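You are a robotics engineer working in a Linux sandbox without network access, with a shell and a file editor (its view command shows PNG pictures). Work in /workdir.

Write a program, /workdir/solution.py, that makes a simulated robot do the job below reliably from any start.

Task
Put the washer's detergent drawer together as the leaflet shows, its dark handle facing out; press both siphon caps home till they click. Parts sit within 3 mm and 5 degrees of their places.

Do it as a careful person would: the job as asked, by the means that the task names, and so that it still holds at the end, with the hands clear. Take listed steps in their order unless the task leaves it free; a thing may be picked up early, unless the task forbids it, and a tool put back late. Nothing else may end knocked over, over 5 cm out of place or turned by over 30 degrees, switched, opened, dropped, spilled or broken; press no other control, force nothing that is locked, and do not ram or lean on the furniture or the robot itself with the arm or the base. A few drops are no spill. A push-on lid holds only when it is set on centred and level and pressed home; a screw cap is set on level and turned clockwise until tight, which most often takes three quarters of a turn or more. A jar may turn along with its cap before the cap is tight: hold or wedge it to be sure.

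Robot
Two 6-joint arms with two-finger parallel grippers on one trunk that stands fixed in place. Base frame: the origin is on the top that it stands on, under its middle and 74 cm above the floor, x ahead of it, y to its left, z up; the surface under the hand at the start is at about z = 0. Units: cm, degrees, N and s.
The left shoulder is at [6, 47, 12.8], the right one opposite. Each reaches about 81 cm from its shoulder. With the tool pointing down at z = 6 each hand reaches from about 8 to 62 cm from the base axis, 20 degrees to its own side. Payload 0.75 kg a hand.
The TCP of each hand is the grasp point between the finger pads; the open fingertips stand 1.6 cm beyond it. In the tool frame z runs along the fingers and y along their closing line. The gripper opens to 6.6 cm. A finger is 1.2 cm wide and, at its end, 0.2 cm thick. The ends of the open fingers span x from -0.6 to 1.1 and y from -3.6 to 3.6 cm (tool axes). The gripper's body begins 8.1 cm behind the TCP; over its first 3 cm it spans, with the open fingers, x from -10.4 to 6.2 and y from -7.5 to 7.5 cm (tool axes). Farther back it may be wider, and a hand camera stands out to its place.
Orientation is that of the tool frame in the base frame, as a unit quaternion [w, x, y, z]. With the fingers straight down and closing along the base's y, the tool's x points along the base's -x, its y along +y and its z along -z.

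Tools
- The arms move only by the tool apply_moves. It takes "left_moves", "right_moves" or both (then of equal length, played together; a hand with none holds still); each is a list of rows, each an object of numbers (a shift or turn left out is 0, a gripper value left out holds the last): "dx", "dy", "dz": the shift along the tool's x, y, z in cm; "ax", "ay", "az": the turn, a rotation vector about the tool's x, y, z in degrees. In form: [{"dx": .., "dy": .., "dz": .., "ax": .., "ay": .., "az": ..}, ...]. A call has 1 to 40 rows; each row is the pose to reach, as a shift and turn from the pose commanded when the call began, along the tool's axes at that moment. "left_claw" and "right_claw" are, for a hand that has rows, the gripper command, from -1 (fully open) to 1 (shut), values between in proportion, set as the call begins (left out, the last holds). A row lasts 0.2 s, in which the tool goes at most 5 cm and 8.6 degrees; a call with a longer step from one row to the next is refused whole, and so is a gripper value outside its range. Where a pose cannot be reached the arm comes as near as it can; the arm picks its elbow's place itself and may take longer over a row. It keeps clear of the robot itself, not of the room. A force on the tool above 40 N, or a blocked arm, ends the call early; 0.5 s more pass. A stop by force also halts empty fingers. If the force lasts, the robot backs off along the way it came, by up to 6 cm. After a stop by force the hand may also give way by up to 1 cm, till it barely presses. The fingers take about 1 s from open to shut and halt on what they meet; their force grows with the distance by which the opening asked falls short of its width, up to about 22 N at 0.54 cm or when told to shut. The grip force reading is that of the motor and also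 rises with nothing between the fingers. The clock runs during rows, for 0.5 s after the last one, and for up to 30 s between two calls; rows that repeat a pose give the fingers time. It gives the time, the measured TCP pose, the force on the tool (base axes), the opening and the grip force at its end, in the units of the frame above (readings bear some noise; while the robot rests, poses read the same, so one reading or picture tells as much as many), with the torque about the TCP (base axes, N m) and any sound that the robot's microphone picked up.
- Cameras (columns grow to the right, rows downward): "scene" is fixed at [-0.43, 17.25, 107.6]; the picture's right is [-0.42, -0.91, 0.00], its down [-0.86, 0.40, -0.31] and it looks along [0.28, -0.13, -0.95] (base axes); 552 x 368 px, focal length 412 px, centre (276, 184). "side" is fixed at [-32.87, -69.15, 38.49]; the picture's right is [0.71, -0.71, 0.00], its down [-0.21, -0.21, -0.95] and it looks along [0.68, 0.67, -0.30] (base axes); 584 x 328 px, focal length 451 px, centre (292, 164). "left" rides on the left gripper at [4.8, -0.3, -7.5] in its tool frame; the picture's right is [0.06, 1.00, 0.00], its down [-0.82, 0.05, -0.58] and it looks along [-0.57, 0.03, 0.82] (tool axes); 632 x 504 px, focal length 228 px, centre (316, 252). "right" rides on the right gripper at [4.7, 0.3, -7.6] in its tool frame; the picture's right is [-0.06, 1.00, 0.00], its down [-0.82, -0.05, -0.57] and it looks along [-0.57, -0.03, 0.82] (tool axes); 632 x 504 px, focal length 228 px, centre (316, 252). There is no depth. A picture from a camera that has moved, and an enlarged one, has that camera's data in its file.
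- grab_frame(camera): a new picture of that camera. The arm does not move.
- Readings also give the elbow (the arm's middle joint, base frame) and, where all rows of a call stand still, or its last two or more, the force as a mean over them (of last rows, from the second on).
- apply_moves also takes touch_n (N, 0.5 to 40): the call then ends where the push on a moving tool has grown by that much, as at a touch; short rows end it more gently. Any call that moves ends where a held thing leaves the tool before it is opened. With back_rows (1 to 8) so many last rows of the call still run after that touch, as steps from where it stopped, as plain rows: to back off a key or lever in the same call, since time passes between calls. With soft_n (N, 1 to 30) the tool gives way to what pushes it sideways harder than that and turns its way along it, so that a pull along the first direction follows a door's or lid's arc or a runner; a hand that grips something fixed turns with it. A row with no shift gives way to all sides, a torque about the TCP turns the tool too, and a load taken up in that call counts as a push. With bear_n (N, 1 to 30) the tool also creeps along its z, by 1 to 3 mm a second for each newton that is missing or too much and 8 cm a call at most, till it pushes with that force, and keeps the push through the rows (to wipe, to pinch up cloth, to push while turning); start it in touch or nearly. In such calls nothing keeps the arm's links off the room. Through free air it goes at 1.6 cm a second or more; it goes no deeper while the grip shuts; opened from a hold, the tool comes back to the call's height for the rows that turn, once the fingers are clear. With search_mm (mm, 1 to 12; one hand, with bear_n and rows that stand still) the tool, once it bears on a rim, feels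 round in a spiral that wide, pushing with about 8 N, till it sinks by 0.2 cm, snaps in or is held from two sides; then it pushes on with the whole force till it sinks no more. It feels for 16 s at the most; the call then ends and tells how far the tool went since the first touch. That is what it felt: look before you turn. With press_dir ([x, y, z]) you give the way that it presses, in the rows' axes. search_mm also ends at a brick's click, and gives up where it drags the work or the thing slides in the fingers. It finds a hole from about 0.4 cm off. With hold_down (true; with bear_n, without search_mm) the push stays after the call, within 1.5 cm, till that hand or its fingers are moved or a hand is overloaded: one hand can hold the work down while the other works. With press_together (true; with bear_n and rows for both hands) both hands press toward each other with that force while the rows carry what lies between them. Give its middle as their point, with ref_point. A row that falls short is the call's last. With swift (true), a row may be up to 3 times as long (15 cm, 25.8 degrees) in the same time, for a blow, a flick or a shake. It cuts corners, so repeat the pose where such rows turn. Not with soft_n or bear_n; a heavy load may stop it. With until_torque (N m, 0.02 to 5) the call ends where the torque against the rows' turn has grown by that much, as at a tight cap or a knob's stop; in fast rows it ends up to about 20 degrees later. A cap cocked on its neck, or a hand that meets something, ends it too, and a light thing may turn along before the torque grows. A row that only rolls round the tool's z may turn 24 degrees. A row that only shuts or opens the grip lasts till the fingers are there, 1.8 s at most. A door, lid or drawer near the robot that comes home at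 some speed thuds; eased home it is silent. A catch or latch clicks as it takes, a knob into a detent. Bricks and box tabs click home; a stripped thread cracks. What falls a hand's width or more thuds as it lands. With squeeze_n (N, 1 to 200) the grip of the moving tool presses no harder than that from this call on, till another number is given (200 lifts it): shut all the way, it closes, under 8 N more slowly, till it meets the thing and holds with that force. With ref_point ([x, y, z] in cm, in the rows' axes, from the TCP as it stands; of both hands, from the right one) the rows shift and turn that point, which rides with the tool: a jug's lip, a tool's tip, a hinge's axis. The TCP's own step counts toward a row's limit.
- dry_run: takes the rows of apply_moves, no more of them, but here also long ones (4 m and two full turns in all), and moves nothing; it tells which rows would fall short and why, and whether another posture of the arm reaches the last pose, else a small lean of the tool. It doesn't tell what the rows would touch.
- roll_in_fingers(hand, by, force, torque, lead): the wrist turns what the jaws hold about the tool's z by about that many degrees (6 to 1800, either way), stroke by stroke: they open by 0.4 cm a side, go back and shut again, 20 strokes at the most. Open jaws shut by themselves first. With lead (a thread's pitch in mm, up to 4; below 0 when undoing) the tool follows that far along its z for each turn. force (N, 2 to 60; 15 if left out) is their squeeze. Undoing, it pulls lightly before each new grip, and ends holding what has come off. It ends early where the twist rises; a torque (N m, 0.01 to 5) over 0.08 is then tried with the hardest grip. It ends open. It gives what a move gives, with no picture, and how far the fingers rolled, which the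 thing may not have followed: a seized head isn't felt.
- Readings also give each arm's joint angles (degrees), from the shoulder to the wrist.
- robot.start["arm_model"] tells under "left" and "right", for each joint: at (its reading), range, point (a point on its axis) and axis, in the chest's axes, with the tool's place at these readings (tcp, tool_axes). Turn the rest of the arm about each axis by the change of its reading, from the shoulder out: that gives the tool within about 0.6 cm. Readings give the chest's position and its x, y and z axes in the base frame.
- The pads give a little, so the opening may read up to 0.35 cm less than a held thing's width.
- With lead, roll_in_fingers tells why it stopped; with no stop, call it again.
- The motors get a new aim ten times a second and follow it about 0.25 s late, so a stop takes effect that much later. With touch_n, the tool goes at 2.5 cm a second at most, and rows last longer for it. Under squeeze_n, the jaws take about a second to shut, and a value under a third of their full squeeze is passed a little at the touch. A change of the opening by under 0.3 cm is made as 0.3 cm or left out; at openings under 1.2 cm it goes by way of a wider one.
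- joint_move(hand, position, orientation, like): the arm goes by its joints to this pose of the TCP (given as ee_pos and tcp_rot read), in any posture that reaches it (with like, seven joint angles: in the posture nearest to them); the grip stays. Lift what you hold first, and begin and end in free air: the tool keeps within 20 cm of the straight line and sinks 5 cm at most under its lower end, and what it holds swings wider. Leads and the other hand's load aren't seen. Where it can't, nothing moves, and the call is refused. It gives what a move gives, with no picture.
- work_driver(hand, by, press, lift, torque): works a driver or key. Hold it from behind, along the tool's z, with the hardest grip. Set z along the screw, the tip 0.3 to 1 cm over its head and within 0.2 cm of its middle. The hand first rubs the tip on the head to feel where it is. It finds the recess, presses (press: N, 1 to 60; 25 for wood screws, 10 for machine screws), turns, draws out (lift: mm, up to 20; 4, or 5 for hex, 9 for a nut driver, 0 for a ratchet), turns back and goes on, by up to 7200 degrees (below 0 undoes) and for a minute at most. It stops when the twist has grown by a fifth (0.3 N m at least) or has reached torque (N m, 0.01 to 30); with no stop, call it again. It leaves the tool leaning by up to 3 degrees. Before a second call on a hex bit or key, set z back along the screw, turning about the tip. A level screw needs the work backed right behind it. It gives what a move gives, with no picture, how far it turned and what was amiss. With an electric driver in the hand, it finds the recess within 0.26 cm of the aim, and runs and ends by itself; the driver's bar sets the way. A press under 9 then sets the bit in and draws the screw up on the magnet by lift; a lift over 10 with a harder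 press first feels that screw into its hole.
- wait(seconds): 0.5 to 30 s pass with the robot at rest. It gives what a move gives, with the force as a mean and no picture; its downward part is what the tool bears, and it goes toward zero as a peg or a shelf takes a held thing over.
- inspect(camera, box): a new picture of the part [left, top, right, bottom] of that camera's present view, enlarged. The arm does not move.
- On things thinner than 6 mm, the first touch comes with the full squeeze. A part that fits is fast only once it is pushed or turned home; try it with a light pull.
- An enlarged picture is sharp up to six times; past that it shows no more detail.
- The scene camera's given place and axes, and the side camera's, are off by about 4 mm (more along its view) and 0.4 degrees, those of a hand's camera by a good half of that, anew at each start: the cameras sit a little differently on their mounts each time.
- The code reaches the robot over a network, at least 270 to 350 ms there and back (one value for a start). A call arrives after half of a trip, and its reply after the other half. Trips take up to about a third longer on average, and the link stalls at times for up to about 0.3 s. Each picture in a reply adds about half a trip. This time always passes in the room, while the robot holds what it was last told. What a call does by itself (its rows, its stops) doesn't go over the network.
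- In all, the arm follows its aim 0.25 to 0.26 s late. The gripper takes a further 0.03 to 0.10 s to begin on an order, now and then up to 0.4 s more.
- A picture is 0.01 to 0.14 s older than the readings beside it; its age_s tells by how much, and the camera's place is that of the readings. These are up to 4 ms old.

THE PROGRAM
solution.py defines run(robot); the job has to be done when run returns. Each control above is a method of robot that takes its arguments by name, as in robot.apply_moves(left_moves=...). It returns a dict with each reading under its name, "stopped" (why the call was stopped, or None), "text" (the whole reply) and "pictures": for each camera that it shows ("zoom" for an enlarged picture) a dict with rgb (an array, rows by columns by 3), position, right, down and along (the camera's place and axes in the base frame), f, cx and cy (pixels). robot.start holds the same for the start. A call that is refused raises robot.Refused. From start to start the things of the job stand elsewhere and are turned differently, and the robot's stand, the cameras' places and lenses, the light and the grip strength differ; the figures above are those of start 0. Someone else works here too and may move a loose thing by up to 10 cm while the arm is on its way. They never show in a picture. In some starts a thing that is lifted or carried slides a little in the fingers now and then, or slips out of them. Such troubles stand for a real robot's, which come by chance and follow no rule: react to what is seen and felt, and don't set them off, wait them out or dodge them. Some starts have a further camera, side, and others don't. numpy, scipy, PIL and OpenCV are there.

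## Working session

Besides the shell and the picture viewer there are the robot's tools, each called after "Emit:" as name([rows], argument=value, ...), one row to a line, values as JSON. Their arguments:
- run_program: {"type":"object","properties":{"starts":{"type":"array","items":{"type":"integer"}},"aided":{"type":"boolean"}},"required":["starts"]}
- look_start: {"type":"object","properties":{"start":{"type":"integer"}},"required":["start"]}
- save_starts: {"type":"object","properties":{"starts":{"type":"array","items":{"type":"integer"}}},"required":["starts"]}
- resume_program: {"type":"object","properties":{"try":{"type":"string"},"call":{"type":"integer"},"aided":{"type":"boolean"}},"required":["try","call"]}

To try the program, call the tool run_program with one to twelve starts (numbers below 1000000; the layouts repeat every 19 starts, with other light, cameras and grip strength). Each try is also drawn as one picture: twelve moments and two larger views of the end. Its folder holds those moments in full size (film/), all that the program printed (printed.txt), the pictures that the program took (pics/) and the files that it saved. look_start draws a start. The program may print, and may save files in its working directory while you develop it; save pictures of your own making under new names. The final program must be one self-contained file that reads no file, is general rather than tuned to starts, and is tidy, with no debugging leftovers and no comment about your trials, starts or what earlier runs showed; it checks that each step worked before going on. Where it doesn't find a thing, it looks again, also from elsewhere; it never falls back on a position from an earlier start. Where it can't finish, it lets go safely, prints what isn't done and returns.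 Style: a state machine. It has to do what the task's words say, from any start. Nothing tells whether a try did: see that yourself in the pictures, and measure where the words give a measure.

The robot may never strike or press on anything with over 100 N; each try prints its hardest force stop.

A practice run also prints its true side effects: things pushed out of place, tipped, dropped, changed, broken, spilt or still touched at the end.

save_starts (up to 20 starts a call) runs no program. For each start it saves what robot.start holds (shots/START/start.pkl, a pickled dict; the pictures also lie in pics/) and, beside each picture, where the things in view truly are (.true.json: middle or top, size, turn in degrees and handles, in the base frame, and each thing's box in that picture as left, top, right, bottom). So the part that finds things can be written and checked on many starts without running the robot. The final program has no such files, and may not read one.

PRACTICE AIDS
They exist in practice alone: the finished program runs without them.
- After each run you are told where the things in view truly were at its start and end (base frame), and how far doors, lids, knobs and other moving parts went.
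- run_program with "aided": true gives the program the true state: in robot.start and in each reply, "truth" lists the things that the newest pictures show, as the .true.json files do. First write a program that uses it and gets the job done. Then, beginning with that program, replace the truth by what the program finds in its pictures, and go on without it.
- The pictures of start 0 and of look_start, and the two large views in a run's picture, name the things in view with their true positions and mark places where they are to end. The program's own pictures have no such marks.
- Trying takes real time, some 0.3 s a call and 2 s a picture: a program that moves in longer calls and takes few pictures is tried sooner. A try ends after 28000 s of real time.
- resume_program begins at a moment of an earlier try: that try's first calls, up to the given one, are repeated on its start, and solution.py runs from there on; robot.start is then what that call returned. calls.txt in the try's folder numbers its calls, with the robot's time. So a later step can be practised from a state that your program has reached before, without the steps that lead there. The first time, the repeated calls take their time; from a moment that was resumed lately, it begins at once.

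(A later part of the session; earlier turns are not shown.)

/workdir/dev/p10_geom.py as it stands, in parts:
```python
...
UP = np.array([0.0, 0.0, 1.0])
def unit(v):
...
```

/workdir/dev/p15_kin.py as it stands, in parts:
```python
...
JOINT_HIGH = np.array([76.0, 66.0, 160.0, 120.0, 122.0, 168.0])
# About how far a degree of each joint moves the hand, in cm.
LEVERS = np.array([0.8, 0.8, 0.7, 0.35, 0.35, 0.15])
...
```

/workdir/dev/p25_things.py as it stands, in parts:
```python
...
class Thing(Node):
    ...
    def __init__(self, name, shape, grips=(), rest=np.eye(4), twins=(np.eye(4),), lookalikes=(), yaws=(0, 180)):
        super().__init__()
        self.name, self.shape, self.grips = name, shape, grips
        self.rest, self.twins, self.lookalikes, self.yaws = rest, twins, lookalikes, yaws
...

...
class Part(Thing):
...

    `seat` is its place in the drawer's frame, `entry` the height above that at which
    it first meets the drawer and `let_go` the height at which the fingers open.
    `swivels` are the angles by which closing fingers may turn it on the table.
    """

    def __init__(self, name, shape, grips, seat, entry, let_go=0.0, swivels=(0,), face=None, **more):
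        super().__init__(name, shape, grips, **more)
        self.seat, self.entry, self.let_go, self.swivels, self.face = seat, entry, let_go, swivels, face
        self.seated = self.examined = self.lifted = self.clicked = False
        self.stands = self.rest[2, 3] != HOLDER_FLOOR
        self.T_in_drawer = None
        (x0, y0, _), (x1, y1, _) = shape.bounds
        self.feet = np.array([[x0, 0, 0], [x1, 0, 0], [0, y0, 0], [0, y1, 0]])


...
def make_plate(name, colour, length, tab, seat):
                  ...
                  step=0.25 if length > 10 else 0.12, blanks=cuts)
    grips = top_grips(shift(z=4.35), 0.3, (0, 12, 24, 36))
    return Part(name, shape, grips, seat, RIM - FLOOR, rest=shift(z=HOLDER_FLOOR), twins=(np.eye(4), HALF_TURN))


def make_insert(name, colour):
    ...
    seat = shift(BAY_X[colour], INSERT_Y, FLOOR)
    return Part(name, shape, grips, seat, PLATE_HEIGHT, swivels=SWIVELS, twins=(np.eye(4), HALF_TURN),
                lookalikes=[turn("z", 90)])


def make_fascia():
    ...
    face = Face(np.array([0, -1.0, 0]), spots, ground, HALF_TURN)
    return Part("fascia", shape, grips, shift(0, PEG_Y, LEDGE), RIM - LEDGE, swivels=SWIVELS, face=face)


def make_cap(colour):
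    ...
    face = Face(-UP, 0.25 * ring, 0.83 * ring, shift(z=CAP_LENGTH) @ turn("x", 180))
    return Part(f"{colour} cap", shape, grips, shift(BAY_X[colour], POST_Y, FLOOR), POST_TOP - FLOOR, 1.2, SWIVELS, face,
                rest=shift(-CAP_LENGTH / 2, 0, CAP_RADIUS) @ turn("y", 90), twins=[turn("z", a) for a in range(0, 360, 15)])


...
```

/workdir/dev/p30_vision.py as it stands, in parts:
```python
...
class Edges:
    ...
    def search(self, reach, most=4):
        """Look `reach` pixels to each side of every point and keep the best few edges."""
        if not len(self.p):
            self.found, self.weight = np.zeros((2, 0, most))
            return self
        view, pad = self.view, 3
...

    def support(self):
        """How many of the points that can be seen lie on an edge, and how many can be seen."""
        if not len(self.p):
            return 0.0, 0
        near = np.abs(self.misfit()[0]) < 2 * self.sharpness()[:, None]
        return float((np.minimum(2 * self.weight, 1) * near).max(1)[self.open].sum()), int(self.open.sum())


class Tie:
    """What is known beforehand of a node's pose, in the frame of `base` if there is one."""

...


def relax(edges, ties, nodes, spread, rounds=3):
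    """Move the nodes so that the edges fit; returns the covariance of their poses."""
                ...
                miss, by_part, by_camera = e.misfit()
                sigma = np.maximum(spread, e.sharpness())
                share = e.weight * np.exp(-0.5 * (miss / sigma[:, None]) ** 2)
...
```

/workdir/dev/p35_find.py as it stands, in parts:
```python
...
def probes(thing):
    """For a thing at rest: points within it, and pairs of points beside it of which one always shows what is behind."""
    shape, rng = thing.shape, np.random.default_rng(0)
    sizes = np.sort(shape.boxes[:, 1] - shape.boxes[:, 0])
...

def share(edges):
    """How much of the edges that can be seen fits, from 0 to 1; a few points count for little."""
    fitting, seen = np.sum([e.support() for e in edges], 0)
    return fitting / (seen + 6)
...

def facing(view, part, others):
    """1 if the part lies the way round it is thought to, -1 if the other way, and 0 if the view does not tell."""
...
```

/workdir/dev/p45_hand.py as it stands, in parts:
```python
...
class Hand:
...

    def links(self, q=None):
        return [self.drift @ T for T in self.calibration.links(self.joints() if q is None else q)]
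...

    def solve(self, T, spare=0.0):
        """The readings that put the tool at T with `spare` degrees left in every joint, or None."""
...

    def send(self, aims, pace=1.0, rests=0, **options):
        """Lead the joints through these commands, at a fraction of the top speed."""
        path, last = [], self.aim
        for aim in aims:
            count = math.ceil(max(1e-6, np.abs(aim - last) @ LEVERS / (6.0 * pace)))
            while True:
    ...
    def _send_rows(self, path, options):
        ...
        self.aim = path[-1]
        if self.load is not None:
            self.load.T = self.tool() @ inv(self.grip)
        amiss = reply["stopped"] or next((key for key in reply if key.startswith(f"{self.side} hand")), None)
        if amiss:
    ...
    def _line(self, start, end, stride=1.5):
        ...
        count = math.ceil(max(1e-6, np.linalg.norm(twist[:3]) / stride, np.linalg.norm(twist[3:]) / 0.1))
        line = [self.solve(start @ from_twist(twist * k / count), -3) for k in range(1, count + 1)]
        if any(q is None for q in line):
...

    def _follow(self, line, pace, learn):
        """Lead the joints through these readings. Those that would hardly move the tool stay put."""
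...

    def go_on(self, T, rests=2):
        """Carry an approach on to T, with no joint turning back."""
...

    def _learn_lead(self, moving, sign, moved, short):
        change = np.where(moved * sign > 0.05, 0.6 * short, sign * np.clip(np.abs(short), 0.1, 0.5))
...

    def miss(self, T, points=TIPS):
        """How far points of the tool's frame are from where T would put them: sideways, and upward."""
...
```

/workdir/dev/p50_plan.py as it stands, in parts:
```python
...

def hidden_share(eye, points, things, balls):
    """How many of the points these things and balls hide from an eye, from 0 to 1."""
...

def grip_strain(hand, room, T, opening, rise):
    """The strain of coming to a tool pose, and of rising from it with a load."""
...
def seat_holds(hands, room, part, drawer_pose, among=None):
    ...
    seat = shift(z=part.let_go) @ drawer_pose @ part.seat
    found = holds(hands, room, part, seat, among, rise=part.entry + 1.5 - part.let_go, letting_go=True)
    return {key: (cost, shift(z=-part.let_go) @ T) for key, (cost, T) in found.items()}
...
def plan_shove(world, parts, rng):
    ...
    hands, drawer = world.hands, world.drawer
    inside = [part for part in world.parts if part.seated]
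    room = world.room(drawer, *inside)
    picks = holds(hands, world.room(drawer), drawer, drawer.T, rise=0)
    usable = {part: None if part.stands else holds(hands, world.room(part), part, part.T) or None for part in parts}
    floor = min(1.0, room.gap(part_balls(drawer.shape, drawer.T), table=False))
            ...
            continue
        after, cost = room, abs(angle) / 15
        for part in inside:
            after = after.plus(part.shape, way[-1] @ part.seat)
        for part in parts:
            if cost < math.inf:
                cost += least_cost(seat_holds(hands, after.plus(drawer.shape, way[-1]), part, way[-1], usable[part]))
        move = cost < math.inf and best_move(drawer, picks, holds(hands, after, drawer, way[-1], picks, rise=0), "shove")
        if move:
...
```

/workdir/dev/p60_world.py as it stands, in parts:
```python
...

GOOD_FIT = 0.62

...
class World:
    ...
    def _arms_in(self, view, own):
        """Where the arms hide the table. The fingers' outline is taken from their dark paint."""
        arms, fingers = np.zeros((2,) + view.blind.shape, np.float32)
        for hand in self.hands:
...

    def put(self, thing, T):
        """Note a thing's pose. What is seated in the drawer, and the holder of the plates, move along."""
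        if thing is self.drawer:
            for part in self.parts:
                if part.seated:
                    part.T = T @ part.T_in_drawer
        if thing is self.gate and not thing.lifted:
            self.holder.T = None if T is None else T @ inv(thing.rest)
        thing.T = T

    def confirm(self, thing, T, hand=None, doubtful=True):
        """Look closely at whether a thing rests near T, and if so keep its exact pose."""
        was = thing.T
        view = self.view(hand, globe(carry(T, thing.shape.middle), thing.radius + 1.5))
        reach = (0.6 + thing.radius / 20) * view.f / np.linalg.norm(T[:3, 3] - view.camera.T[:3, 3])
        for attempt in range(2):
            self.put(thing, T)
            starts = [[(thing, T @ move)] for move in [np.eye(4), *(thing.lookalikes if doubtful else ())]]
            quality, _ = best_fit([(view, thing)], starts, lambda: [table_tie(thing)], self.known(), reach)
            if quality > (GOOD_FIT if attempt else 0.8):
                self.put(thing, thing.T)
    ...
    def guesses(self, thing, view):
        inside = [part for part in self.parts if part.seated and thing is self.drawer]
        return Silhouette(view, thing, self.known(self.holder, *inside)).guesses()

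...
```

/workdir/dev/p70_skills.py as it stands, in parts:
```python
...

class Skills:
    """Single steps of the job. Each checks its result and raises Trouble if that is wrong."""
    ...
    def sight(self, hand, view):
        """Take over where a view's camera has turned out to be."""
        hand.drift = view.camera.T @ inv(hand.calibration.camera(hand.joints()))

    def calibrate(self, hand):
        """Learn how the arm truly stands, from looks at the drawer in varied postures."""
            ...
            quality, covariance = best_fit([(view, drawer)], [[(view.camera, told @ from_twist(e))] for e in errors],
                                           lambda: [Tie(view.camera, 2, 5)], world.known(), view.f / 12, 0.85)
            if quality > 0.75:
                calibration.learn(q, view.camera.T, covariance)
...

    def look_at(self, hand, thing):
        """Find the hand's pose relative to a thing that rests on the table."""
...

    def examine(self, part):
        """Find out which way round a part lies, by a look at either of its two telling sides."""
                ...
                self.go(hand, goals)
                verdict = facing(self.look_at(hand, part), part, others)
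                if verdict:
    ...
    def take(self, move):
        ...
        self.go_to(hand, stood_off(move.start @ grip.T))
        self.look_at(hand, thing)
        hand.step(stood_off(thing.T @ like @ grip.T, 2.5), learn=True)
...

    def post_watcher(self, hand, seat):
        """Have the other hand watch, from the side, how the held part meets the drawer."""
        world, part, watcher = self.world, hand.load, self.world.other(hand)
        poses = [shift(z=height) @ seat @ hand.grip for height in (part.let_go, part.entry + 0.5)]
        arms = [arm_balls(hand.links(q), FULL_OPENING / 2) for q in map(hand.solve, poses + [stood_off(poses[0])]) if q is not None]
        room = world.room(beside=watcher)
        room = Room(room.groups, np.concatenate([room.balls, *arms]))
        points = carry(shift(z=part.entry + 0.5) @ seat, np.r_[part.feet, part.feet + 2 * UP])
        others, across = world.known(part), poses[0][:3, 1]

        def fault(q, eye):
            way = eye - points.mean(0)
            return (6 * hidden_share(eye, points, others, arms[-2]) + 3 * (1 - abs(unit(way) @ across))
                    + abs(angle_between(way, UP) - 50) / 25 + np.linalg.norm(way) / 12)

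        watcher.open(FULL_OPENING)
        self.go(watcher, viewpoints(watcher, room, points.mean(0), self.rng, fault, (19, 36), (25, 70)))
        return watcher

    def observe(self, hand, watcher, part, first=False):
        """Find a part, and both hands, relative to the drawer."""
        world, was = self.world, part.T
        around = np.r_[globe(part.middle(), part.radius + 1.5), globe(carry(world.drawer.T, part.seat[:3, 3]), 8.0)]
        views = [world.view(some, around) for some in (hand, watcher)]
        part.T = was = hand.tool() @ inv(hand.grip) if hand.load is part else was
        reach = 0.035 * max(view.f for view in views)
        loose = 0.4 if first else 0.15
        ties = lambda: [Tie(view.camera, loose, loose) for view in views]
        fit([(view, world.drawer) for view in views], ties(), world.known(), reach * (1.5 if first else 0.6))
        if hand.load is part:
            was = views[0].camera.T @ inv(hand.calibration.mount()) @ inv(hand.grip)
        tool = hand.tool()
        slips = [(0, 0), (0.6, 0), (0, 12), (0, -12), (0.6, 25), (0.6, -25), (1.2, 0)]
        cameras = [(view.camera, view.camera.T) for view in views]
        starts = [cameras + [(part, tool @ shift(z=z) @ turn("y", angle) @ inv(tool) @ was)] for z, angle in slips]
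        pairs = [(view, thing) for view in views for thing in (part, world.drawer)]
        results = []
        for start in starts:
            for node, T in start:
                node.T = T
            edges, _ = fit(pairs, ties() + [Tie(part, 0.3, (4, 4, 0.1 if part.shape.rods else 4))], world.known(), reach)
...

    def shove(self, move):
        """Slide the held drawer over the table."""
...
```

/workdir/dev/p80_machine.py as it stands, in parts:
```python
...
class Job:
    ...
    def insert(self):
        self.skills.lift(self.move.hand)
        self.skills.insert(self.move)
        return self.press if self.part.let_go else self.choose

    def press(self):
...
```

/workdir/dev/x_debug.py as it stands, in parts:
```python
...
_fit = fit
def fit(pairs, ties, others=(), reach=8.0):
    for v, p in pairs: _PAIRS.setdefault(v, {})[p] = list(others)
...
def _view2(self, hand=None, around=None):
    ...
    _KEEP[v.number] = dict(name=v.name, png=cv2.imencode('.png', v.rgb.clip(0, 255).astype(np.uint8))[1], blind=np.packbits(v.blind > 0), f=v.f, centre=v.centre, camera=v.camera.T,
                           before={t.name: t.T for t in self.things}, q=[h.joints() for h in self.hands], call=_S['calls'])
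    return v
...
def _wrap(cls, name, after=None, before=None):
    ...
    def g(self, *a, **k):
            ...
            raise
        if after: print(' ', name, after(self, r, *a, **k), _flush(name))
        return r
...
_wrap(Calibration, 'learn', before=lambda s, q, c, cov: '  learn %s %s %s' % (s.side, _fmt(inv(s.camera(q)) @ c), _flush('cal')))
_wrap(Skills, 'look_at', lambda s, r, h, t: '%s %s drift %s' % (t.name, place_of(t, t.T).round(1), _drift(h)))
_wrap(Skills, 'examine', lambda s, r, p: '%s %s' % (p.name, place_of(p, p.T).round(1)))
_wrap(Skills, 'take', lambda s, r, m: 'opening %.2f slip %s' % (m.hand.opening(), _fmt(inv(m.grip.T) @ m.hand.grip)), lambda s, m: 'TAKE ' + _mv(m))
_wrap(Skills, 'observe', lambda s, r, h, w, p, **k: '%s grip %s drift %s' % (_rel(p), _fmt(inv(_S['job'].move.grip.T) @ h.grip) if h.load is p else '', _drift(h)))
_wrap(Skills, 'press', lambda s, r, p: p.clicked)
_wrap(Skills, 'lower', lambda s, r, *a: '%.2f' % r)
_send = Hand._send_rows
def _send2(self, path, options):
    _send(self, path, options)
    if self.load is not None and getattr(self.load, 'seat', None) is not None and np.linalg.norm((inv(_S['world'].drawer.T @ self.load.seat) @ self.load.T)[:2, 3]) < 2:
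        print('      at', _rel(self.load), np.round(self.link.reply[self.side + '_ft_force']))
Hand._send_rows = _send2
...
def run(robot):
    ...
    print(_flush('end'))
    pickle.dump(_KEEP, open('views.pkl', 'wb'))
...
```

```bash
cd /workdir
cat >> dev/p20_shapes.py <<'E'

    def contains(self, points):
        p = points[:, None]
        return ((p > self.solid[:, 0]) & (p < self.solid[:, 1])).all(2).any(1)


class Assembly:
    """A body with other shapes fixed to it, each at a pose that is square to the body."""

    def __init__(self, body, fixed):
        self.colour, self.members = body.colour, [(body, np.eye(4))] + fixed
        self.boxes = np.concatenate([np.sort(carry(T, shape.boxes), 1) for shape, T in self.members])
        self.corners = np.concatenate([carry(T, shape.corners) for shape, T in self.members])
        self.bounds, self.middle = np.array([self.corners.min(0), self.corners.max(0)]), body.middle

    def outline(self, eye):
        found = []
        for shape, T in self.members:
            p, tangent, out, kind, colour = shape.outline(carry(inv(T), eye))
            p, keep = carry(T, p), np.ones(len(p), bool)
            for other, place in self.members:
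                if other is not shape:
                    keep &= ~other.contains(carry(inv(place), p))
            found.append([v[keep] for v in (p, tangent @ T[:3, :3].T, out @ T[:3, :3].T, kind, colour)])
        return [np.concatenate(c) for c in zip(*found)]

    def hit(self, eye, points):
        return np.min([shape.hit(carry(inv(T), eye), carry(inv(T), points)) for shape, T in self.members], 0)
E
python - <<'E'
def edit(p,*pairs):
    s=open(p).read()
    for a,b in pairs:
        if isinstance(a,tuple):
            i=s.index(a[0]); j=s.index(a[1],i) if a[1] else len(s); s=s[:i]+b+s[j:]
        else:
            assert a in s,(p,a); s=s.replace(a,b)
    open(p,'w').write(s)
open('dev/ed.py','w').write('''def edit(p,*pairs):
    p='dev/'+p; s=open(p).read()
    for a,b in pairs:
        if isinstance(a,tuple):
            i=s.index(a[0]); j=s.index(a[1],i) if a[1] else len(s); s=s[:i]+b+s[j:]
        else:
            assert a in s,(p,a); s=s.replace(a,b)
    open(p,'w').write(s)
''')
edit('dev/p25_things.py',
 ("self.name, self.shape, self.grips = name, shape, grips","self.name, self.shape, self.body, self.grips = name, shape, shape, grips"),
 ('''    `seat` is its place in the drawer's frame, `entry` the height above that at which
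    it first meets the drawer and `let_go` the height at which the fingers open.
    `swivels` are the angles by which closing fingers may turn it on the table.
''','''    `seat` is its place in the drawer's frame, `hurdles` are the heights above that at which
    it has to get through something narrow, and `bias` is the way off its seat in which that is easiest.
    The fingers open at the height `let_go`. `swivels` are the angles by which closing fingers may
    turn it on the table.
'''),
 ("def __init__(self, name, shape, grips, seat, entry, let_go=0.0, swivels=(0,), face=None, **more):","def __init__(self, name, shape, grips, seat, hurdles, let_go=0.0, swivels=(0,), face=None, bias=np.eye(4), **more):"),
 ("        self.seat, self.entry, self.let_go, self.swivels, self.face = seat, entry, let_go, swivels, face\n","        self.seat, self.hurdles, self.bias, self.let_go = seat, hurdles, bias, let_go\n        self.swivels, self.face = swivels, face\n"),
 ("        self.T_in_drawer = None\n",""),
 ("seat, RIM - FLOOR, rest=shift(z=HOLDER_FLOOR), twins=(np.eye(4), HALF_TURN))","seat, [RIM - FLOOR], rest=shift(z=HOLDER_FLOOR), twins=(np.eye(4), HALF_TURN),\n                lookalikes=[shift(x=x * length) for x in (-0.12, -0.06, 0.06, 0.12)])"),
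 ("seat, PLATE_HEIGHT, swivels","seat, [PLATE_HEIGHT, 0.75], swivels"),
 ("RIM - LEDGE, swivels=SWIVELS, face=face)","[RIM - LEDGE], swivels=SWIVELS, face=face,\n                bias=shift(y=-0.09))"),
 ("POST_TOP - FLOOR, 1.2,","[POST_TOP - FLOOR], 1.2,"))
edit('dev/p30_vision.py',
 ('''        """Look `reach` pixels to each side of every point and keep the best few edges."""
''','''        """Look `reach` pixels to each side of every point and keep the best few edges."""
        self.reach, reach = reach, max(reach, 4)
'''),
 ("            self.found, self.weight = np.zeros((2, 0, most))\n","            self.found, self.weight, self.open = np.zeros((0, most)), np.zeros((0, most)), np.zeros(0, bool)\n"),
 (("    def support(self):","class Tie"),'''    def support(self):
        """For the points that can be seen: how surely each lies on an edge, and the way that it tells a shift."""
        miss, by_part, _ = self.misfit()
        sure = (np.minimum(2 * self.weight, 1) * (np.abs(miss) < 2 * self.sharpness()[:, None])).max(1)
        return sure[self.open], (by_part[:, :3] @ self.part.T[:3, :3].T / self.scale[:, None])[self.open]


'''),
 ("def relax(edges, ties, nodes, spread, rounds=3):","def relax(edges, ties, nodes, narrowing, rounds=3):"),
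 ("sigma = np.maximum(spread, e.sharpness())","sigma = np.maximum(e.reach / narrowing, e.sharpness())"),
 (("def fit(pairs",None),'''def fit(pairs, ties, others, reach):
    """Fit the tied nodes to (view, part) pairs, from `reach` cm off down to a fraction of a pixel."""
    nodes = [tie.node for tie in ties]
    pixels = np.array([reach * view.f / np.linalg.norm(part.middle() - view.camera.T[:3, 3]) for view, part in pairs])
    while True:
        edges = [Edges(view, part, others).search(max(size, 3)) for (view, part), size in zip(pairs, pixels)]
        for narrowing in (2, 3, 4):
            covariance = relax(edges, ties, nodes, narrowing)
        if pixels.max() <= 4:
            return edges, covariance
        pixels = pixels / 2.8
'''))
edit('dev/p35_find.py',
 ("shape, rng = thing.shape, np.random.default_rng(0)","shape, rng = thing.body, np.random.default_rng(0)"),
 (("def share(edges):","def facing"),'''def soundness(edges):
    """How well edges bear a fit out, from 0 to 1: on the whole, and for the shift that they tell worst.

    A few points count for little. One view need not tell the height.
    """
    supports = [e.support() for e in edges]
    sure, ways = (np.concatenate(c) for c in zip(*supports))
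    ways = ways[:, :2 if len(edges) == 1 else 3]
    seen, fitting = ways.T @ ways + 2 * np.eye(ways.shape[1]), ways.T @ (ways * sure[:, None])
    worst = np.linalg.eigvals(np.linalg.solve(seen, fitting)).real.min()
    return float(np.mean([some.sum() / (len(some) + 6) for some, _ in supports]) + worst) / 2


def best_fit(pairs, starts, make_ties, others, reach, enough=1.0):
    """Fit from each start, a list of (node, pose), till one is sound `enough`; keeps the best and rates it."""
    results = []
    for count, start in enumerate(starts):
        for node, T in start:
            node.T = T
        ties = make_ties()
        edges, covariance = fit(pairs, ties, others, reach)
        results.append((soundness(edges), covariance, [(tie.node, tie.node.T) for tie in ties]))
        if max(result[0] for result in results) > enough - 0.005 * count:
            break
    quality, covariance, poses = max(results, key=lambda result: result[0])
    for node, T in poses:
        node.T = T
    return quality, covariance


def refit(views, thing, others):
    """Fit a thing on the table, which may have slid a little, and the hands' cameras that see it."""
    cameras = [(view.camera, view.camera.T) for view in views]
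    level = turn("z", place_of(thing, thing.T)[2])
    slides = [(0, 0)] + [(far * x, far * y) for far in (0.6, 1.3, 2.2) for x, y in ((1, 0), (-1, 0), (0, 1), (0, -1))]
    starts = [cameras + [(thing, pose(carry(level, (*slide, 0))) @ thing.T)] for slide in slides]
    return best_fit([(view, thing) for view in views], starts,
                    lambda: [Tie(view.camera, 0.2, 0.25) for view in views] + [table_tie(thing, 0.5, 5)], others, 0.7, 0.8)[0]


def refit_held(views, part, tool, others):
    """Fit a part that may have slid or turned between the fingertips of a tool."""
    slips = itertools.product((0, 0.8, -0.8, 1.6, -1.6), (0, 0.7, -0.7, 1.4), (0, 8, -8, 17, -17, 28, -28, 40, -40))
    slips = sorted(slips, key=lambda slip: abs(slip[0]) + abs(slip[1]) + abs(slip[2]) / 22)[:70]
    tips = tool @ shift(z=FINGERTIP - 0.4)
    starts = [[(part, tips @ shift(x=x, z=z) @ turn("y", angle) @ inv(tips) @ part.T)] for x, z, angle in slips]
    return best_fit([(view, part) for view in views], starts, lambda: [free_tie(part)], others, 0.6, 0.75)[0]


def free_tie(part):
    return Tie(part, 0.3, (4, 4, 0.1 if part.body.rods else 4))


'''))
edit('dev/p45_hand.py',
 ("        for aim in aims:\n","        for aim in np.minimum(np.reshape(aims, (-1, 6)), COMMAND_HIGH):\n"),
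 (("    def _follow(self","    def go_on("),'''    def _follow(self, line, way, pace, learn):
        """Lead the joints through these readings, each coming from the side that `way` says."""
        before, self.target = self.joints(), line[-1]
        self.send([q + self._lead_for(way) for q in line], pace, rests=int(learn))
        if learn:
            self._learn_lead(self.joints() - before, self.aim - self.joints())

    def _learn_lead(self, moved, ahead):
        """A joint that has moved trails its command by its lead; one that has not needs at least as much."""
        for j in range(6):
            free = abs(moved[j]) > 0.12
            side = int(moved[j] > 0 if free else ahead[j] > self.lead[:, j].mean())
            sign, error = 2 * side - 1, ahead[j] - self.lead[side, j]
            self.lead[side, j] += np.clip(0.6 * error if free else error * (sign * error > 0), -0.6, 0.6)
            width = np.clip(self.lead[1, j] - self.lead[0, j], 0.7 * self.SLACK[j], 4 * self.SLACK[j])
            self.lead[1 - side, j] = self.lead[side, j] - sign * width

    def step(self, T, learn=False, pace=0.5):
        """One straight move to T, good to a few mm."""
        line = self._line(self.tool(), T)
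        self._follow(line, line[-1] - self.joints(), pace, learn)

    def approach(self, T, way=-UP):
        """Ease up to T along `way`. With every joint coming from a known side, that is good to a fraction of a mm."""
        before, q = (self._line(end, end)[0] for end in (pose(-0.6 * way) @ T, T))
        run = np.copysign(np.maximum(np.abs(q - before), 0.1 + 0.12 / LEVERS), q - before)
        self._follow([q - run], -run, 0.4, True)
        self._follow([q - t * run for t in (0.8, 0.55, 0.35, 0.18, 0.07, 0)], run, 0.4, True)

'''),
 (("    def _learn_lead(self, moving","    def miss("),''),
 ("    def links(self, q=None):",'''    def bearing(self):
        """The upward force on the tool, friction in the joints included."""
        return self.link.reply[f"{self.side}_ft_force"][2]

    def links(self, q=None):'''))
edit('dev/p15_kin.py',("# About how far","COMMAND_HIGH = np.r_[JOINT_HIGH[0] + 0.2, JOINT_HIGH[1:] + 5]\n# About how far"))
edit('dev/p50_plan.py',
 ("rise=part.entry + 1.5 - part.let_go","rise=part.hurdles[0] + 1.5 - part.let_go"),
 ('''    inside = [part for part in world.parts if part.seated]
    room = world.room(drawer, *inside)
    picks = holds(hands, world.room(drawer), drawer, drawer.T, rise=0)
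''','''    room = world.room(drawer)
    picks = holds(hands, room, drawer, drawer.T, rise=0)
'''),
 ('''        after, cost = room, abs(angle) / 15
        for part in inside:
            after = after.plus(part.shape, way[-1] @ part.seat)
''','''        after, cost = room.plus(drawer.shape, way[-1]), abs(angle) / 15
'''),
 ("seat_holds(hands, after.plus(drawer.shape, way[-1]), part,","seat_holds(hands, after, part,"),
 ("holds(hands, after, drawer, way[-1], picks, rise=0)","holds(hands, room, drawer, way[-1], picks, rise=0)"),
 (("def hidden_share","def grip_strain"),'''def behind_balls(eye, points, balls):
    """Which points these balls hide from an eye."""
    way, to_balls = points - eye, balls[:, :3] - eye
    length = np.linalg.norm(way, axis=1)
    along = to_balls @ (way / length[:, None]).T
    nearest = np.clip(along, 0, length)
    return ((to_balls ** 2).sum(1)[:, None] - 2 * along * nearest + nearest ** 2 < (balls[:, 3:] + 0.35) ** 2).any(0)


'''))
edit('dev/p60_world.py',
 ("GOOD_FIT = 0.62","GOOD_FIT = 0.55"),
 (("        arms, fingers = np.zeros","        dark = "),'''        height, width = view.blind.shape
        eye, grid = view.camera.T[:3, 3], np.stack(np.meshgrid(np.arange(1.5, width, 4), np.arange(1.5, height, 4)), -1)
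        far = eye + 200 * view.rays(grid.reshape(-1, 2))
        fingers = np.concatenate([hand.balls()[:FINGER_BALLS] + (0, 0, 0, 0.25) for hand in self.hands])
        arms = np.concatenate([hand.balls()[FINGER_BALLS:] for hand in self.hands if hand is not own])
        arms, fingers = (cv2.resize(behind_balls(eye, far, balls).reshape(grid.shape[:2]).astype(np.float32), (width, height))
                         for balls in (arms, fingers))
'''),
 (("    def put(self","    def confirm"),'''    def put(self, thing, T):
        """Note a thing's pose. The holder of the plates is where the gate stands."""
        if thing is self.gate and not thing.lifted:
            self.holder.T = None if T is None else T @ inv(thing.rest)
        thing.T = T

    def join(self, part):
        """A seated part is from then on seen as a piece of the drawer."""
        part.seated, part.T = True, None
        self.drawer.shape = Assembly(self.drawer.body, [(some.shape, some.seat) for some in self.parts if some.seated])

'''),
 ("        reach = (0.6 + thing.radius / 20) * view.f / np.linalg.norm(T[:3, 3] - view.camera.T[:3, 3])\n","        reach = 0.6 + thing.radius / 20\n"),
 ("[np.eye(4), *(thing.lookalikes if doubtful else ())]]","[np.eye(4), *thing.lookalikes]]"),
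 ("self.known(), reach)\n","self.known(), reach,\n                                  1.0 if doubtful else 0.75)\n"),
 ("(GOOD_FIT if attempt else 0.8)","(GOOD_FIT if attempt else 0.72)"),
 ('''        inside = [part for part in self.parts if part.seated and thing is self.drawer]
        return Silhouette(view, thing, self.known(self.holder, *inside)).guesses()''','''        return Silhouette(view, thing, self.known(self.holder)).guesses()'''))
edit('dev/p70_skills.py',
 ("world.known(), view.f / 12, 0.85)","world.known(), 2.4, 0.85)"),
 ("if quality > 0.75:","if quality > 0.7:"),
 (("    def look_at(","    def examine("),'''    def look(self, hands, thing, around=None):
        """Find a thing that rests on the table, and the hands relative to it. Returns their views."""
        world, was = self.world, thing.T
        views = [world.view(hand, globe(thing.middle(), thing.radius + 2.0) if around is None else around) for hand in hands]
        if refit(views, thing, world.known()) < GOOD_FIT:
            thing.T = was
            raise Trouble(f"the {thing.name} is not where it was")
        world.put(thing, thing.T)
        for hand, view in zip(hands, views):
            self.sight(hand, view)
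        return views

'''),
 ("facing(self.look_at(hand, part), part, others)","facing(self.look([hand], part)[0], part, others)"),
 ("self.look_at(hand, thing)","self.look([hand], thing)"),
 ('''        hand.drift = view.camera.T @ inv(hand.calibration.camera(hand.joints()))
''','''        hand.drift = view.camera.T @ inv(hand.calibration.camera(hand.joints()))
        hand.track_load()
'''),
 (("    def post_watcher(","    def shove("),'''    def post_watcher(self, hand, seat):
        """Have the other hand watch, from the side, how the held part meets the drawer."""
        world, part, watcher = self.world, hand.load, self.world.other(hand)
        places = [shift(z=height) @ seat for height in (part.let_go, part.hurdles[0] + 0.5)]
        poses = [place @ hand.grip for place in places]
        arms = [arm_balls(hand.links(hand.reach(T)), FULL_OPENING / 2) for T in poses + [stood_off(poses[0])]]
        room = world.room(beside=watcher)
        room = Room(room.groups, np.concatenate([room.balls, *arms]))
        clouds = [carry(place, part.shape.corners) for place in places] + [carry(world.drawer.T, RIM_POINTS)]
        others, across, lens = world.known(part), poses[0][:3, 1], world.lenses[watcher.side]
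        middle = np.concatenate(clouds[:2]).mean(0)

        def fault(q, eye):
            links, cost = watcher.calibration.links(q), 0.0
            fingers = arm_balls(links, FULL_OPENING)[:FINGER_BALLS]
            for weight, points, arm in zip((3, 7, 3), clouds, (arms[0], arms[1], arms[1])):
                pixels = lens.project(carry(inv(links[3] @ watcher.calibration.mount()), points))
                seen = ((pixels > 15) & (pixels < lens.size - 15)).all(1) & ~behind_balls(eye, points, np.r_[arm, fingers])
                cost += weight * (1 - (seen & in_sight(eye, points + 0.2 * unit(eye - points), others)).mean())
            way = eye - middle
            return cost + 3 * (1 - abs(unit(way) @ across)) + abs(angle_between(way, UP) - 50) / 25 + np.linalg.norm(way) / 14

        watcher.open(FULL_OPENING)
        self.go(watcher, viewpoints(watcher, room, middle, self.rng, fault, (19, 36), (25, 70)))

    def observe(self, hand, part):
        """Find the drawer, a part that is at it and both hands, relative to one another."""
        world, hands = self.world, [hand, self.world.other(hand)]
        around = np.r_[globe(part.middle(), part.radius + 1.5), globe(carry(world.drawer.T, part.seat[:3, 3]), 9.0)]
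        views, was = self.look(hands, world.drawer, around), part.T
        if refit_held(views, part, hand.tool(), world.known()) < 0.45:
            part.T = was
            raise Trouble(f"the {part.name} is not to be seen")
        fit([(view, thing) for view in views for thing in (part, world.drawer)],
            [Tie(view.camera, 0.1, 0.15) for view in views] + [free_tie(part)], world.known(), 0.15)
        if hand.load is part:
            hand.grip = inv(part.T) @ views[0].camera.T @ inv(hand.calibration.mount())
        for some, view in zip(hands, views):
            self.sight(some, view)

    def lower(self, hand, place, level, end, stride):
        """Lower the held part, which is at a level above a place, to the height `end` or till it meets resistance."""
        free = hand.bearing()

        def blocked():
            return hand.bearing() > free + 7 or height(hand.load, place) > level + 1.3

        while height(hand.load, place) > end:
            level -= float(np.clip(height(hand.load, place) - end, 0.15, stride))
            hand.go_on(shift(z=level) @ place @ hand.grip)
            if blocked():
                hand.send([], rests=6)
                if blocked():
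                    break
        return level

    def insert(self, move):
        """Set the held part into the drawer, lining it up anew wherever it catches."""
        world, hand, part = self.world, move.hand, move.thing
        like = inv(world.drawer.T) @ move.end
        self.go_to(hand, shift(z=part.hurdles[0] + 3.0) @ move.end @ hand.grip)
        self.post_watcher(hand, move.end)
        self.observe(hand, part)
        hurdle, misses = part.hurdles[0], 0
        while misses < 12:
            if gap(hand.grip, move.grip.T)[1] > 18:
                raise Trouble(f"the {part.name} has turned in the fingers")
            hand.approach(shift(z=hurdle + 0.6) @ world.drawer.T @ like @ hand.grip)
            self.observe(hand, part)
            aside = carry(turn("z", 137 * misses), (0.015 * max(misses - 2, 0), 0, 0))
            place = world.drawer.T @ pose(aside) @ part.bias @ like
            hand.settle(shift(z=hurdle + 0.35) @ place @ hand.grip, 0.05 + 0.005 * part.radius, carry(inv(hand.grip), part.feet))
            level = self.lower(hand, place, hurdle + 0.35, max(hurdle - 0.5, part.let_go - 0.15), 0.35)
            self.observe(hand, part)
            if height(part, place) > hurdle - 0.2:
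                misses += 1
                hurdle = max([hurdle] + [h for h in part.hurdles if h < height(part, place) + 0.3])
                continue
            ahead = [h for h in part.hurdles if h < hurdle - 0.5]
            self.lower(hand, place, level, ahead[0] + 0.9 if ahead else part.let_go - 0.15, 0.9)
            self.observe(hand, part)
            hurdle = height(part, place)
            if hurdle < part.let_go + 0.25:
                return
            if ahead and hurdle < ahead[0] + 1.3:
                hurdle = ahead[0]
            else:
                misses += 1
        raise Trouble(f"the {part.name} does not go in")

    def release(self, move):
        """Let go of a part in the drawer, and see that it sits in its place."""
        world, part = self.world, move.thing
        seat = world.drawer.T @ part.seat
        self.let_go(move.hand, move.grip)
        part.T = min((seat @ twin for twin in part.twins), key=lambda T: gap(T, part.T)[1])
        like = inv(world.drawer.T) @ part.T
        self.observe(move.hand, part)
        off = inv(world.drawer.T @ like) @ part.T
        if np.linalg.norm(carry(off, part.shape.middle) - part.shape.middle) > 0.3 or angle_between(off[:3, 2], UP) > 4:
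            raise Trouble(f"the {part.name} does not sit in its place")
        world.join(part)

    def press(self, cap):
        """Press a cap down with the shut fingertips till it clicks."""
        world, seat = self.world, self.world.drawer.T @ cap.seat
        options = holds(world.hands, world.room(), cap, seat, itertools.product(world.hands, PRESS_GRIPS), letting_go=True)
        if not options:
            raise Trouble(f"no hand reaches the top of the {cap.name}")
        (hand, grip), (_, like) = min(options.items(), key=lambda item: item[1][0])
        over_cap, clicks = inv(world.drawer.T) @ like @ grip.T, world.link.clicks
        self.go_home(world.other(hand))
        hand.shut()
        self.go_to(hand, shift(z=3.0) @ world.drawer.T @ over_cap)
        self.look([hand], world.drawer)
        T = world.drawer.T @ over_cap
        hand.settle(T, 0.15, hand.TIPS[:1], tries=3)
        hand.go_on(shift(z=-0.8) @ T)
        for force in (8, 12, 16, 20, 25, 30):
            if world.link.clicks == clicks:
                hand.push(-force * UP)
        cap.clicked = world.link.clicks > clicks
        hand.step(shift(z=3.0) @ T, pace=0.3)

'''),
 ("class Skills:",'''RIM_POINTS = np.array([[x, y, RIM] for x in (-8.5, 0, 8.5) for y in (-10, -3.3, 3.3, 10) if x or abs(y) == 10])


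def height(part, place):
    """How far the highest foot of a part is above a place."""
    return carry(inv(place) @ part.T, part.feet)[:, 2].max()


class Skills:'''),
 ("(0, 12, 24, 36))\n\n\nRIM","(0, 12, 24, 36))\nRIM"))
edit('dev/p45_hand.py',
 ('''        if self.load is not None:
            self.load.T = self.tool() @ inv(self.grip)
        amiss''','''        self.track_load()
        amiss'''),
 ("    def solve(self, T, spare=0.0):",'''    def track_load(self):
        if self.load is not None:
            self.load.T = self.tool() @ inv(self.grip)

    def solve(self, T, spare=0.0):'''),
 (("    def solve(self, T, spare","    def send("),'''    def reach(self, T):
        """The readings that put the tool at T."""
        q = self.calibration.readings_for(inv(self.drift) @ T)
        if q is None or headroom(q) < -3:
            raise Trouble(f"the {self.side} arm cannot reach its aim")
        return q

'''),
 (("        line = [self.solve(start","    def _follow"),'''        return [self.reach(start @ from_twist(twist * k / count)) for k in range(1, count + 1)]

'''),
 ("before, q = (self._line(end, end)[0] for end in (pose(-0.6 * way) @ T, T))","before, q = self.reach(pose(-0.6 * way) @ T), self.reach(T)"))
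edit('dev/p80_machine.py',("        self.skills.insert(self.move)\n","        self.skills.insert(self.move)\n        self.skills.release(self.move)\n"))
edit('dev/x_debug.py',
 ("def fit(pairs, ties, others=(), reach=8.0):","def share(edges):\n    return soundness(edges)\ndef fit(pairs, ties, others, reach):"),
 ("_wrap(Skills, 'look_at', lambda s, r, h, t: '%s %s drift %s' % (t.name, place_of(t, t.T).round(1), _drift(h)))","_wrap(Skills, 'look', lambda s, r, h, t, a=None: '%s %s drift %s' % (t.name, place_of(t, t.T).round(1), _drift(h[0])))"),
 ("lambda s, r, h, w, p, **k: '%s grip %s drift %s' % (_rel(p), _fmt(inv(_S['job'].move.grip.T) @ h.grip) if h.load is p else '', _drift(h)))","lambda s, r, h, p: '%s grip %s dr %s' % (_rel(p), _fmt(inv(_S['job'].move.grip.T) @ h.grip) if h.load is p else '', place_of(s.world.drawer, s.world.drawer.T).round(1)))"),
 ("        if after: print(","        if name == 'look' and len(a[0]) == 2: return r\n        if after: print("),
 ("\n_wrap(Skills, 'lower', lambda s, r, *a: '%.2f' % r)",""),
 ("    _send(self, path, options)\n","    _send(self, path, options)\n    _ARM.append((_S['calls'], self.side, self.aim, self.target, self.joints(), self.lead.copy(), len(path)))\n"),
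 ("_send = Hand._send_rows","_ARM = []\n_send = Hand._send_rows"),
 ("    pickle.dump(_KEEP,","    pickle.dump(_ARM, open('arm.pkl', 'wb'))\n    pickle.dump(_KEEP,"),
 ("before={t.name: t.T for t in self.things},","before={t.name: t.T for t in self.things}, seated=[p.name for p in self.parts if p.seated], tools=[h.tool() for h in self.hands], loads=[h.load and h.load.name for h in self.hands],"))
E
cat > dev/t25.py <<'E'
# replay observes of run 020 with the new fitting
from rec import *
import re
def assemble(th):
    d=th['drawer']; ins=[t for t in th.values() if isinstance(t,Part) and t.T is not None and np.linalg.norm(carry(inv(d.T@t.seat),t.T[:3,3]))<1.0 and t is not th.get('cur')]
    return d,ins
for run in sys.argv[1].split(','):
    for line in open(f'runs/{run}/log.txt'):
        ids=re.findall(r'(\d+):[lrs] ((?:\w\w\d\.\d\d ?)+)',line)
        if 'TAKE' in line: name=re.search(r'TAKE \w+ (.*) (left|right) cost',line)[1]
        if 'observe' not in line or len(ids)!=2 or 'cap' in name: continue
        n=[int(i) for i,_ in ids]
        old=min(float(x[2:]) for _,t in ids for x in t.split())
        if old>float(sys.argv[2]): continue
        th=rthings(run,n[0],'before'); d=th['drawer']; part=th[name]
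        ins=[t for t in th.values() if isinstance(t,Part) and t is not part and t.T is not None and np.linalg.norm(carry(inv(d.T@t.seat),t.T[:3,3]))<1.0]
        for t in ins: t.T=None
        d.shape=Assembly(d.body,[(t.shape,t.seat) for t in ins]); known=[t for t in th.values() if t.T is not None]
        vs=[rview(run,i,False) for i in n]; t0=time.time(); d0=d.T; c0=vs[0].camera.T
        q1=refit(vs,d,known); t1=time.time()
        part.T=vs[0].camera.T@inv(c0)@part.T
        tool=vs[0].camera.T@inv(pose((4.7,0,-7.5),np.array([[0,1,0],[-.82,0,-.572],[-.572,0,.82]]).T))
        q2=refit_held(vs,part,tool,known)
        T=inv(d.T@part.seat)@part.T; v=to_twist(min((T@t for t in part.twins),key=lambda X:gap(X,np.eye(4))[1]))
        print(run[9:],n[0],name[:6],'old %.2f'%old,'dr %.2f'%q1,'moved %.2f %.1f'%gap(d0,d.T),'part %.2f'%q2,v[:3],np.degrees(v[3:]).round(1),'%.1f %.1fs'%(t1-t0,time.time()-t1))
E
(python dev/t25.py 020_start5,020_start6 0.72 > tmp/o1.txt 2>&1 &) ; python dev/t25.py 020_start0,020_start14 0.68 > tmp/o2.txt 2>&1; sleep 20; cat tmp/o1.txt tmp/o2.txt | sed -E 's/-0\./-./g; s/([ [])0\./\1./g; s/ +/ /g'
```

```text
5 82 right old .70 dr .91 moved .05 .3 part .85 [-1.72 .14 4.71] [-.2 -.1 .5] .1 .9s
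5 86 right old .66 dr .86 moved .05 .3 part .61 [-2.28 -.01 2.81] [-.6 15.5 -. ] .1 .9s
5 88 right old .59 dr .83 moved .08 .3 part .63 [-1.08 -.05 2.42] [-1.3 16.1 .3] .1 .7s
5 90 right old .56 dr .80 moved .11 .4 part .52 [-1.43 -.22 2.47] [-.2 3.1 -.1] .2 1.3s
5 92 right old .48 dr .86 moved .09 .3 part .48 [-1.04 .17 4.18] [ 1.3 -6. .7] .1 1.3s
5 94 right old .42 dr .79 moved .16 .3 part .53 [ 1.45 -.43 5.73] [ .2 -1.9 -1.4] .3 1.0s
5 96 right old .48 dr .78 moved .10 .3 part .45 [ 2.09 -.03 4.56] [-1.4 -7.3 .7] .4 1.3s
5 98 right old .49 dr .78 moved .14 .5 part .47 [-1.68 -.13 4.06] [4.5 5.2 4.6] .6 1.4s
5 100 right old .63 dr .78 moved .12 .4 part .51 [ .73 -.57 5.28] [ 1.2 -8.4 -1.5] .5 1.2s
5 102 right old .61 dr .77 moved .16 .4 part .46 [-1. -.01 5.44] [ 3.1 -1. -1.2] .7 1.4s
5 104 right old .41 dr .77 moved .17 .5 part .51 [-1.29 -.02 5.13] [ 2.1 -.5 -.4] .7 1.1s
5 106 right old .56 dr .77 moved .09 .4 part .46 [-1.14 -.1 5.34] [ 2.7 -1. -1.6] .6 1.3s
5 108 right old .58 dr .78 moved .14 .5 part .45 [-1.51 -.08 3.83] [ 4.1 4.1 -1.6] .5 1.3s
5 112 right old .13 dr .74 moved .18 .2 part .48 [-.35 -.74 6.14] [ 3.2 -12.2 -.2] .8 1.1s
5 116 right old .18 dr .80 moved .17 .2 part .50 [ 1.03 -.82 6.58] [ 2. -12.6 -.8] .1 1.0s
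6 75 right old .67 dr .83 moved .11 .1 part .84 [.21 .26 6.75] [1.1 .1 .6] .1 .0s
6 93 left d old .71 dr .72 moved .14 .2 part .89 [-.02 .14 3.81] [-. .2 -.1] 1.4 .0s
6 97 left d old .35 dr .77 moved .04 .2 part .62 [-.69 -.05 .65] [-.6 -1.1 -.1] .9 .8s
6 104 gate old .71 dr .79 moved .13 .1 part .69 [-.32 .11 7.13] [-.5 3.7 -.2] .5 .3s
6 108 gate old .43 dr .74 moved .04 .2 part .56 [-.15 .18 .21] [1.2 1.3 1.5] 1.4 1.1s
6 110 gate old .65 dr .72 moved .05 .1 part .64 [.04 .08 .05] [-.3 -.3 .3] 1.4 .6s
6 119 soften old .71 dr .76 moved .01 .2 part .70 [.04 .17 6.9 ] [-.2 .3 -.1] 1.2 .5s
6 121 soften old .62 dr .80 moved .05 .5 part .62 [-.11 -.01 -.05] [-. .5 .6] .1 1.1s
6 123 soften old .53 dr .77 moved .15 .5 part .59 [-.15 -.02 -.04] [.1 .5 .2] .9 1.3s
6 130 bleach old .58 dr .78 moved .16 .3 part .61 [-.09 .47 8.82] [-.9 -.4 .1] .7 1.3s
6 134 bleach old .40 dr .74 moved .08 .2 part .45 [-.44 . -.16] [.3 4. .2] 1.8 2.4s
6 136 bleach old .42 dr .76 moved .06 .4 part .53 [-.29 -. -.27] [-.3 2. -.1] 1.3 1.9s
6 152 fascia old .29 dr .65 moved .12 .4 part .80 [. .06 .01] [ .6 -.1 .4] 2.3 .0s
6 158 fascia old .65 dr .64 moved .09 .2 part .90 [.04 . 4.32] [ .5 -.8 -. ] 2.7 .0s
6 168 fascia old .51 dr .58 moved .17 .6 part .75 [-.17 .27 -.03] [ 2.1 2.2 -.8] 2.5 .0s
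6 170 fascia old .58 dr .64 moved .21 .2 part .83 [ . .1 -.01] [ 1.1 -.4 .1] 2.4 .0s
0 76 right old .64 dr .72 moved .19 .3 part .76 [ .12 .07 -.06] [ 1.1 -.4 -.6] 1.2 .0s
0 104 gate old .59 dr .72 moved .10 .3 part .72 [-.07 .05 6.91] [ .1 -.3 -1. ] 1.6 .2s
0 106 gate old .68 dr .62 moved .06 .2 part .74 [-.02 -.02 4.84] [-.5 -.1 .3] 1.5 .1s
0 108 gate old .43 dr .64 moved .17 .2 part .62 [-.03 .06 .02] [ .8 -.1 1.4] 1.3 .7s
0 117 soften old .00 dr .62 moved .12 .2 part .60 [.08 .11 8.32] [-.4 -.1 .3] 1.5 1.3s
0 121 soften old .03 dr .53 moved 1.47 1.1 part .70 [-1. -.05 5.54] [ 1. 35.2 .9] 1.5 .8s
0 125 soften old .35 dr .64 moved .15 .4 part .82 [-2.38 -.01 9.17] [-.3 32.8 -.1] 1.6 .8s
14 75 right old .63 dr .68 moved .02 .4 part .75 [ .13 -.1 -.04] [-1.2 .2 .1] 1.3 .1s
14 77 right old .54 dr .74 moved .04 .4 part .72 [-.08 -.02 .24] [ .5 -. -. ] 1.3 .2s
14 101 gate old .00 dr .82 moved .12 .2 part .22 [.08 .12 3.86] [-.8 4.8 -.9] .1 1.8s
14 103 gate old .54 dr .77 moved .04 .4 part .59 [.47 .02 .28] [-.8 -5.6 1.4] .8 .8s
14 105 gate old .57 dr .77 moved .10 .4 part .67 [.42 .27 .2 ] [ 2.3 -3.6 3. ] .8 .7s
14 127 bleach old .60 dr .71 moved .02 .2 part .69 [ .1 -.39 8.45] [-.5 -.8 .8] 1.9 .6s
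14 129 bleach old .60 dr .69 moved .04 .4 part .67 [-.11 . 6.77] [-.7 1.9 -.4] 1.9 .7s
14 131 bleach old .48 dr .69 moved .10 .2 part .50 [-.36 .08 -.05] [ 1.8 4.3 -.7] 1.7 2.0s
14 133 bleach old .49 dr .75 moved .07 .3 part .49 [-.33 -.03 -.28] [-.3 1.1 .1] 1.5 2.1s
14 147 fascia old .58 dr .65 moved .24 .6 part .72 [-.02 .02 .11] [ .7 -.2 .2] 2.5 .2s
14 149 fascia old .66 dr .65 moved .48 .3 part .79 [ .15 -.02 .05] [ .5 .1 -. ] 2.4 .0s
```

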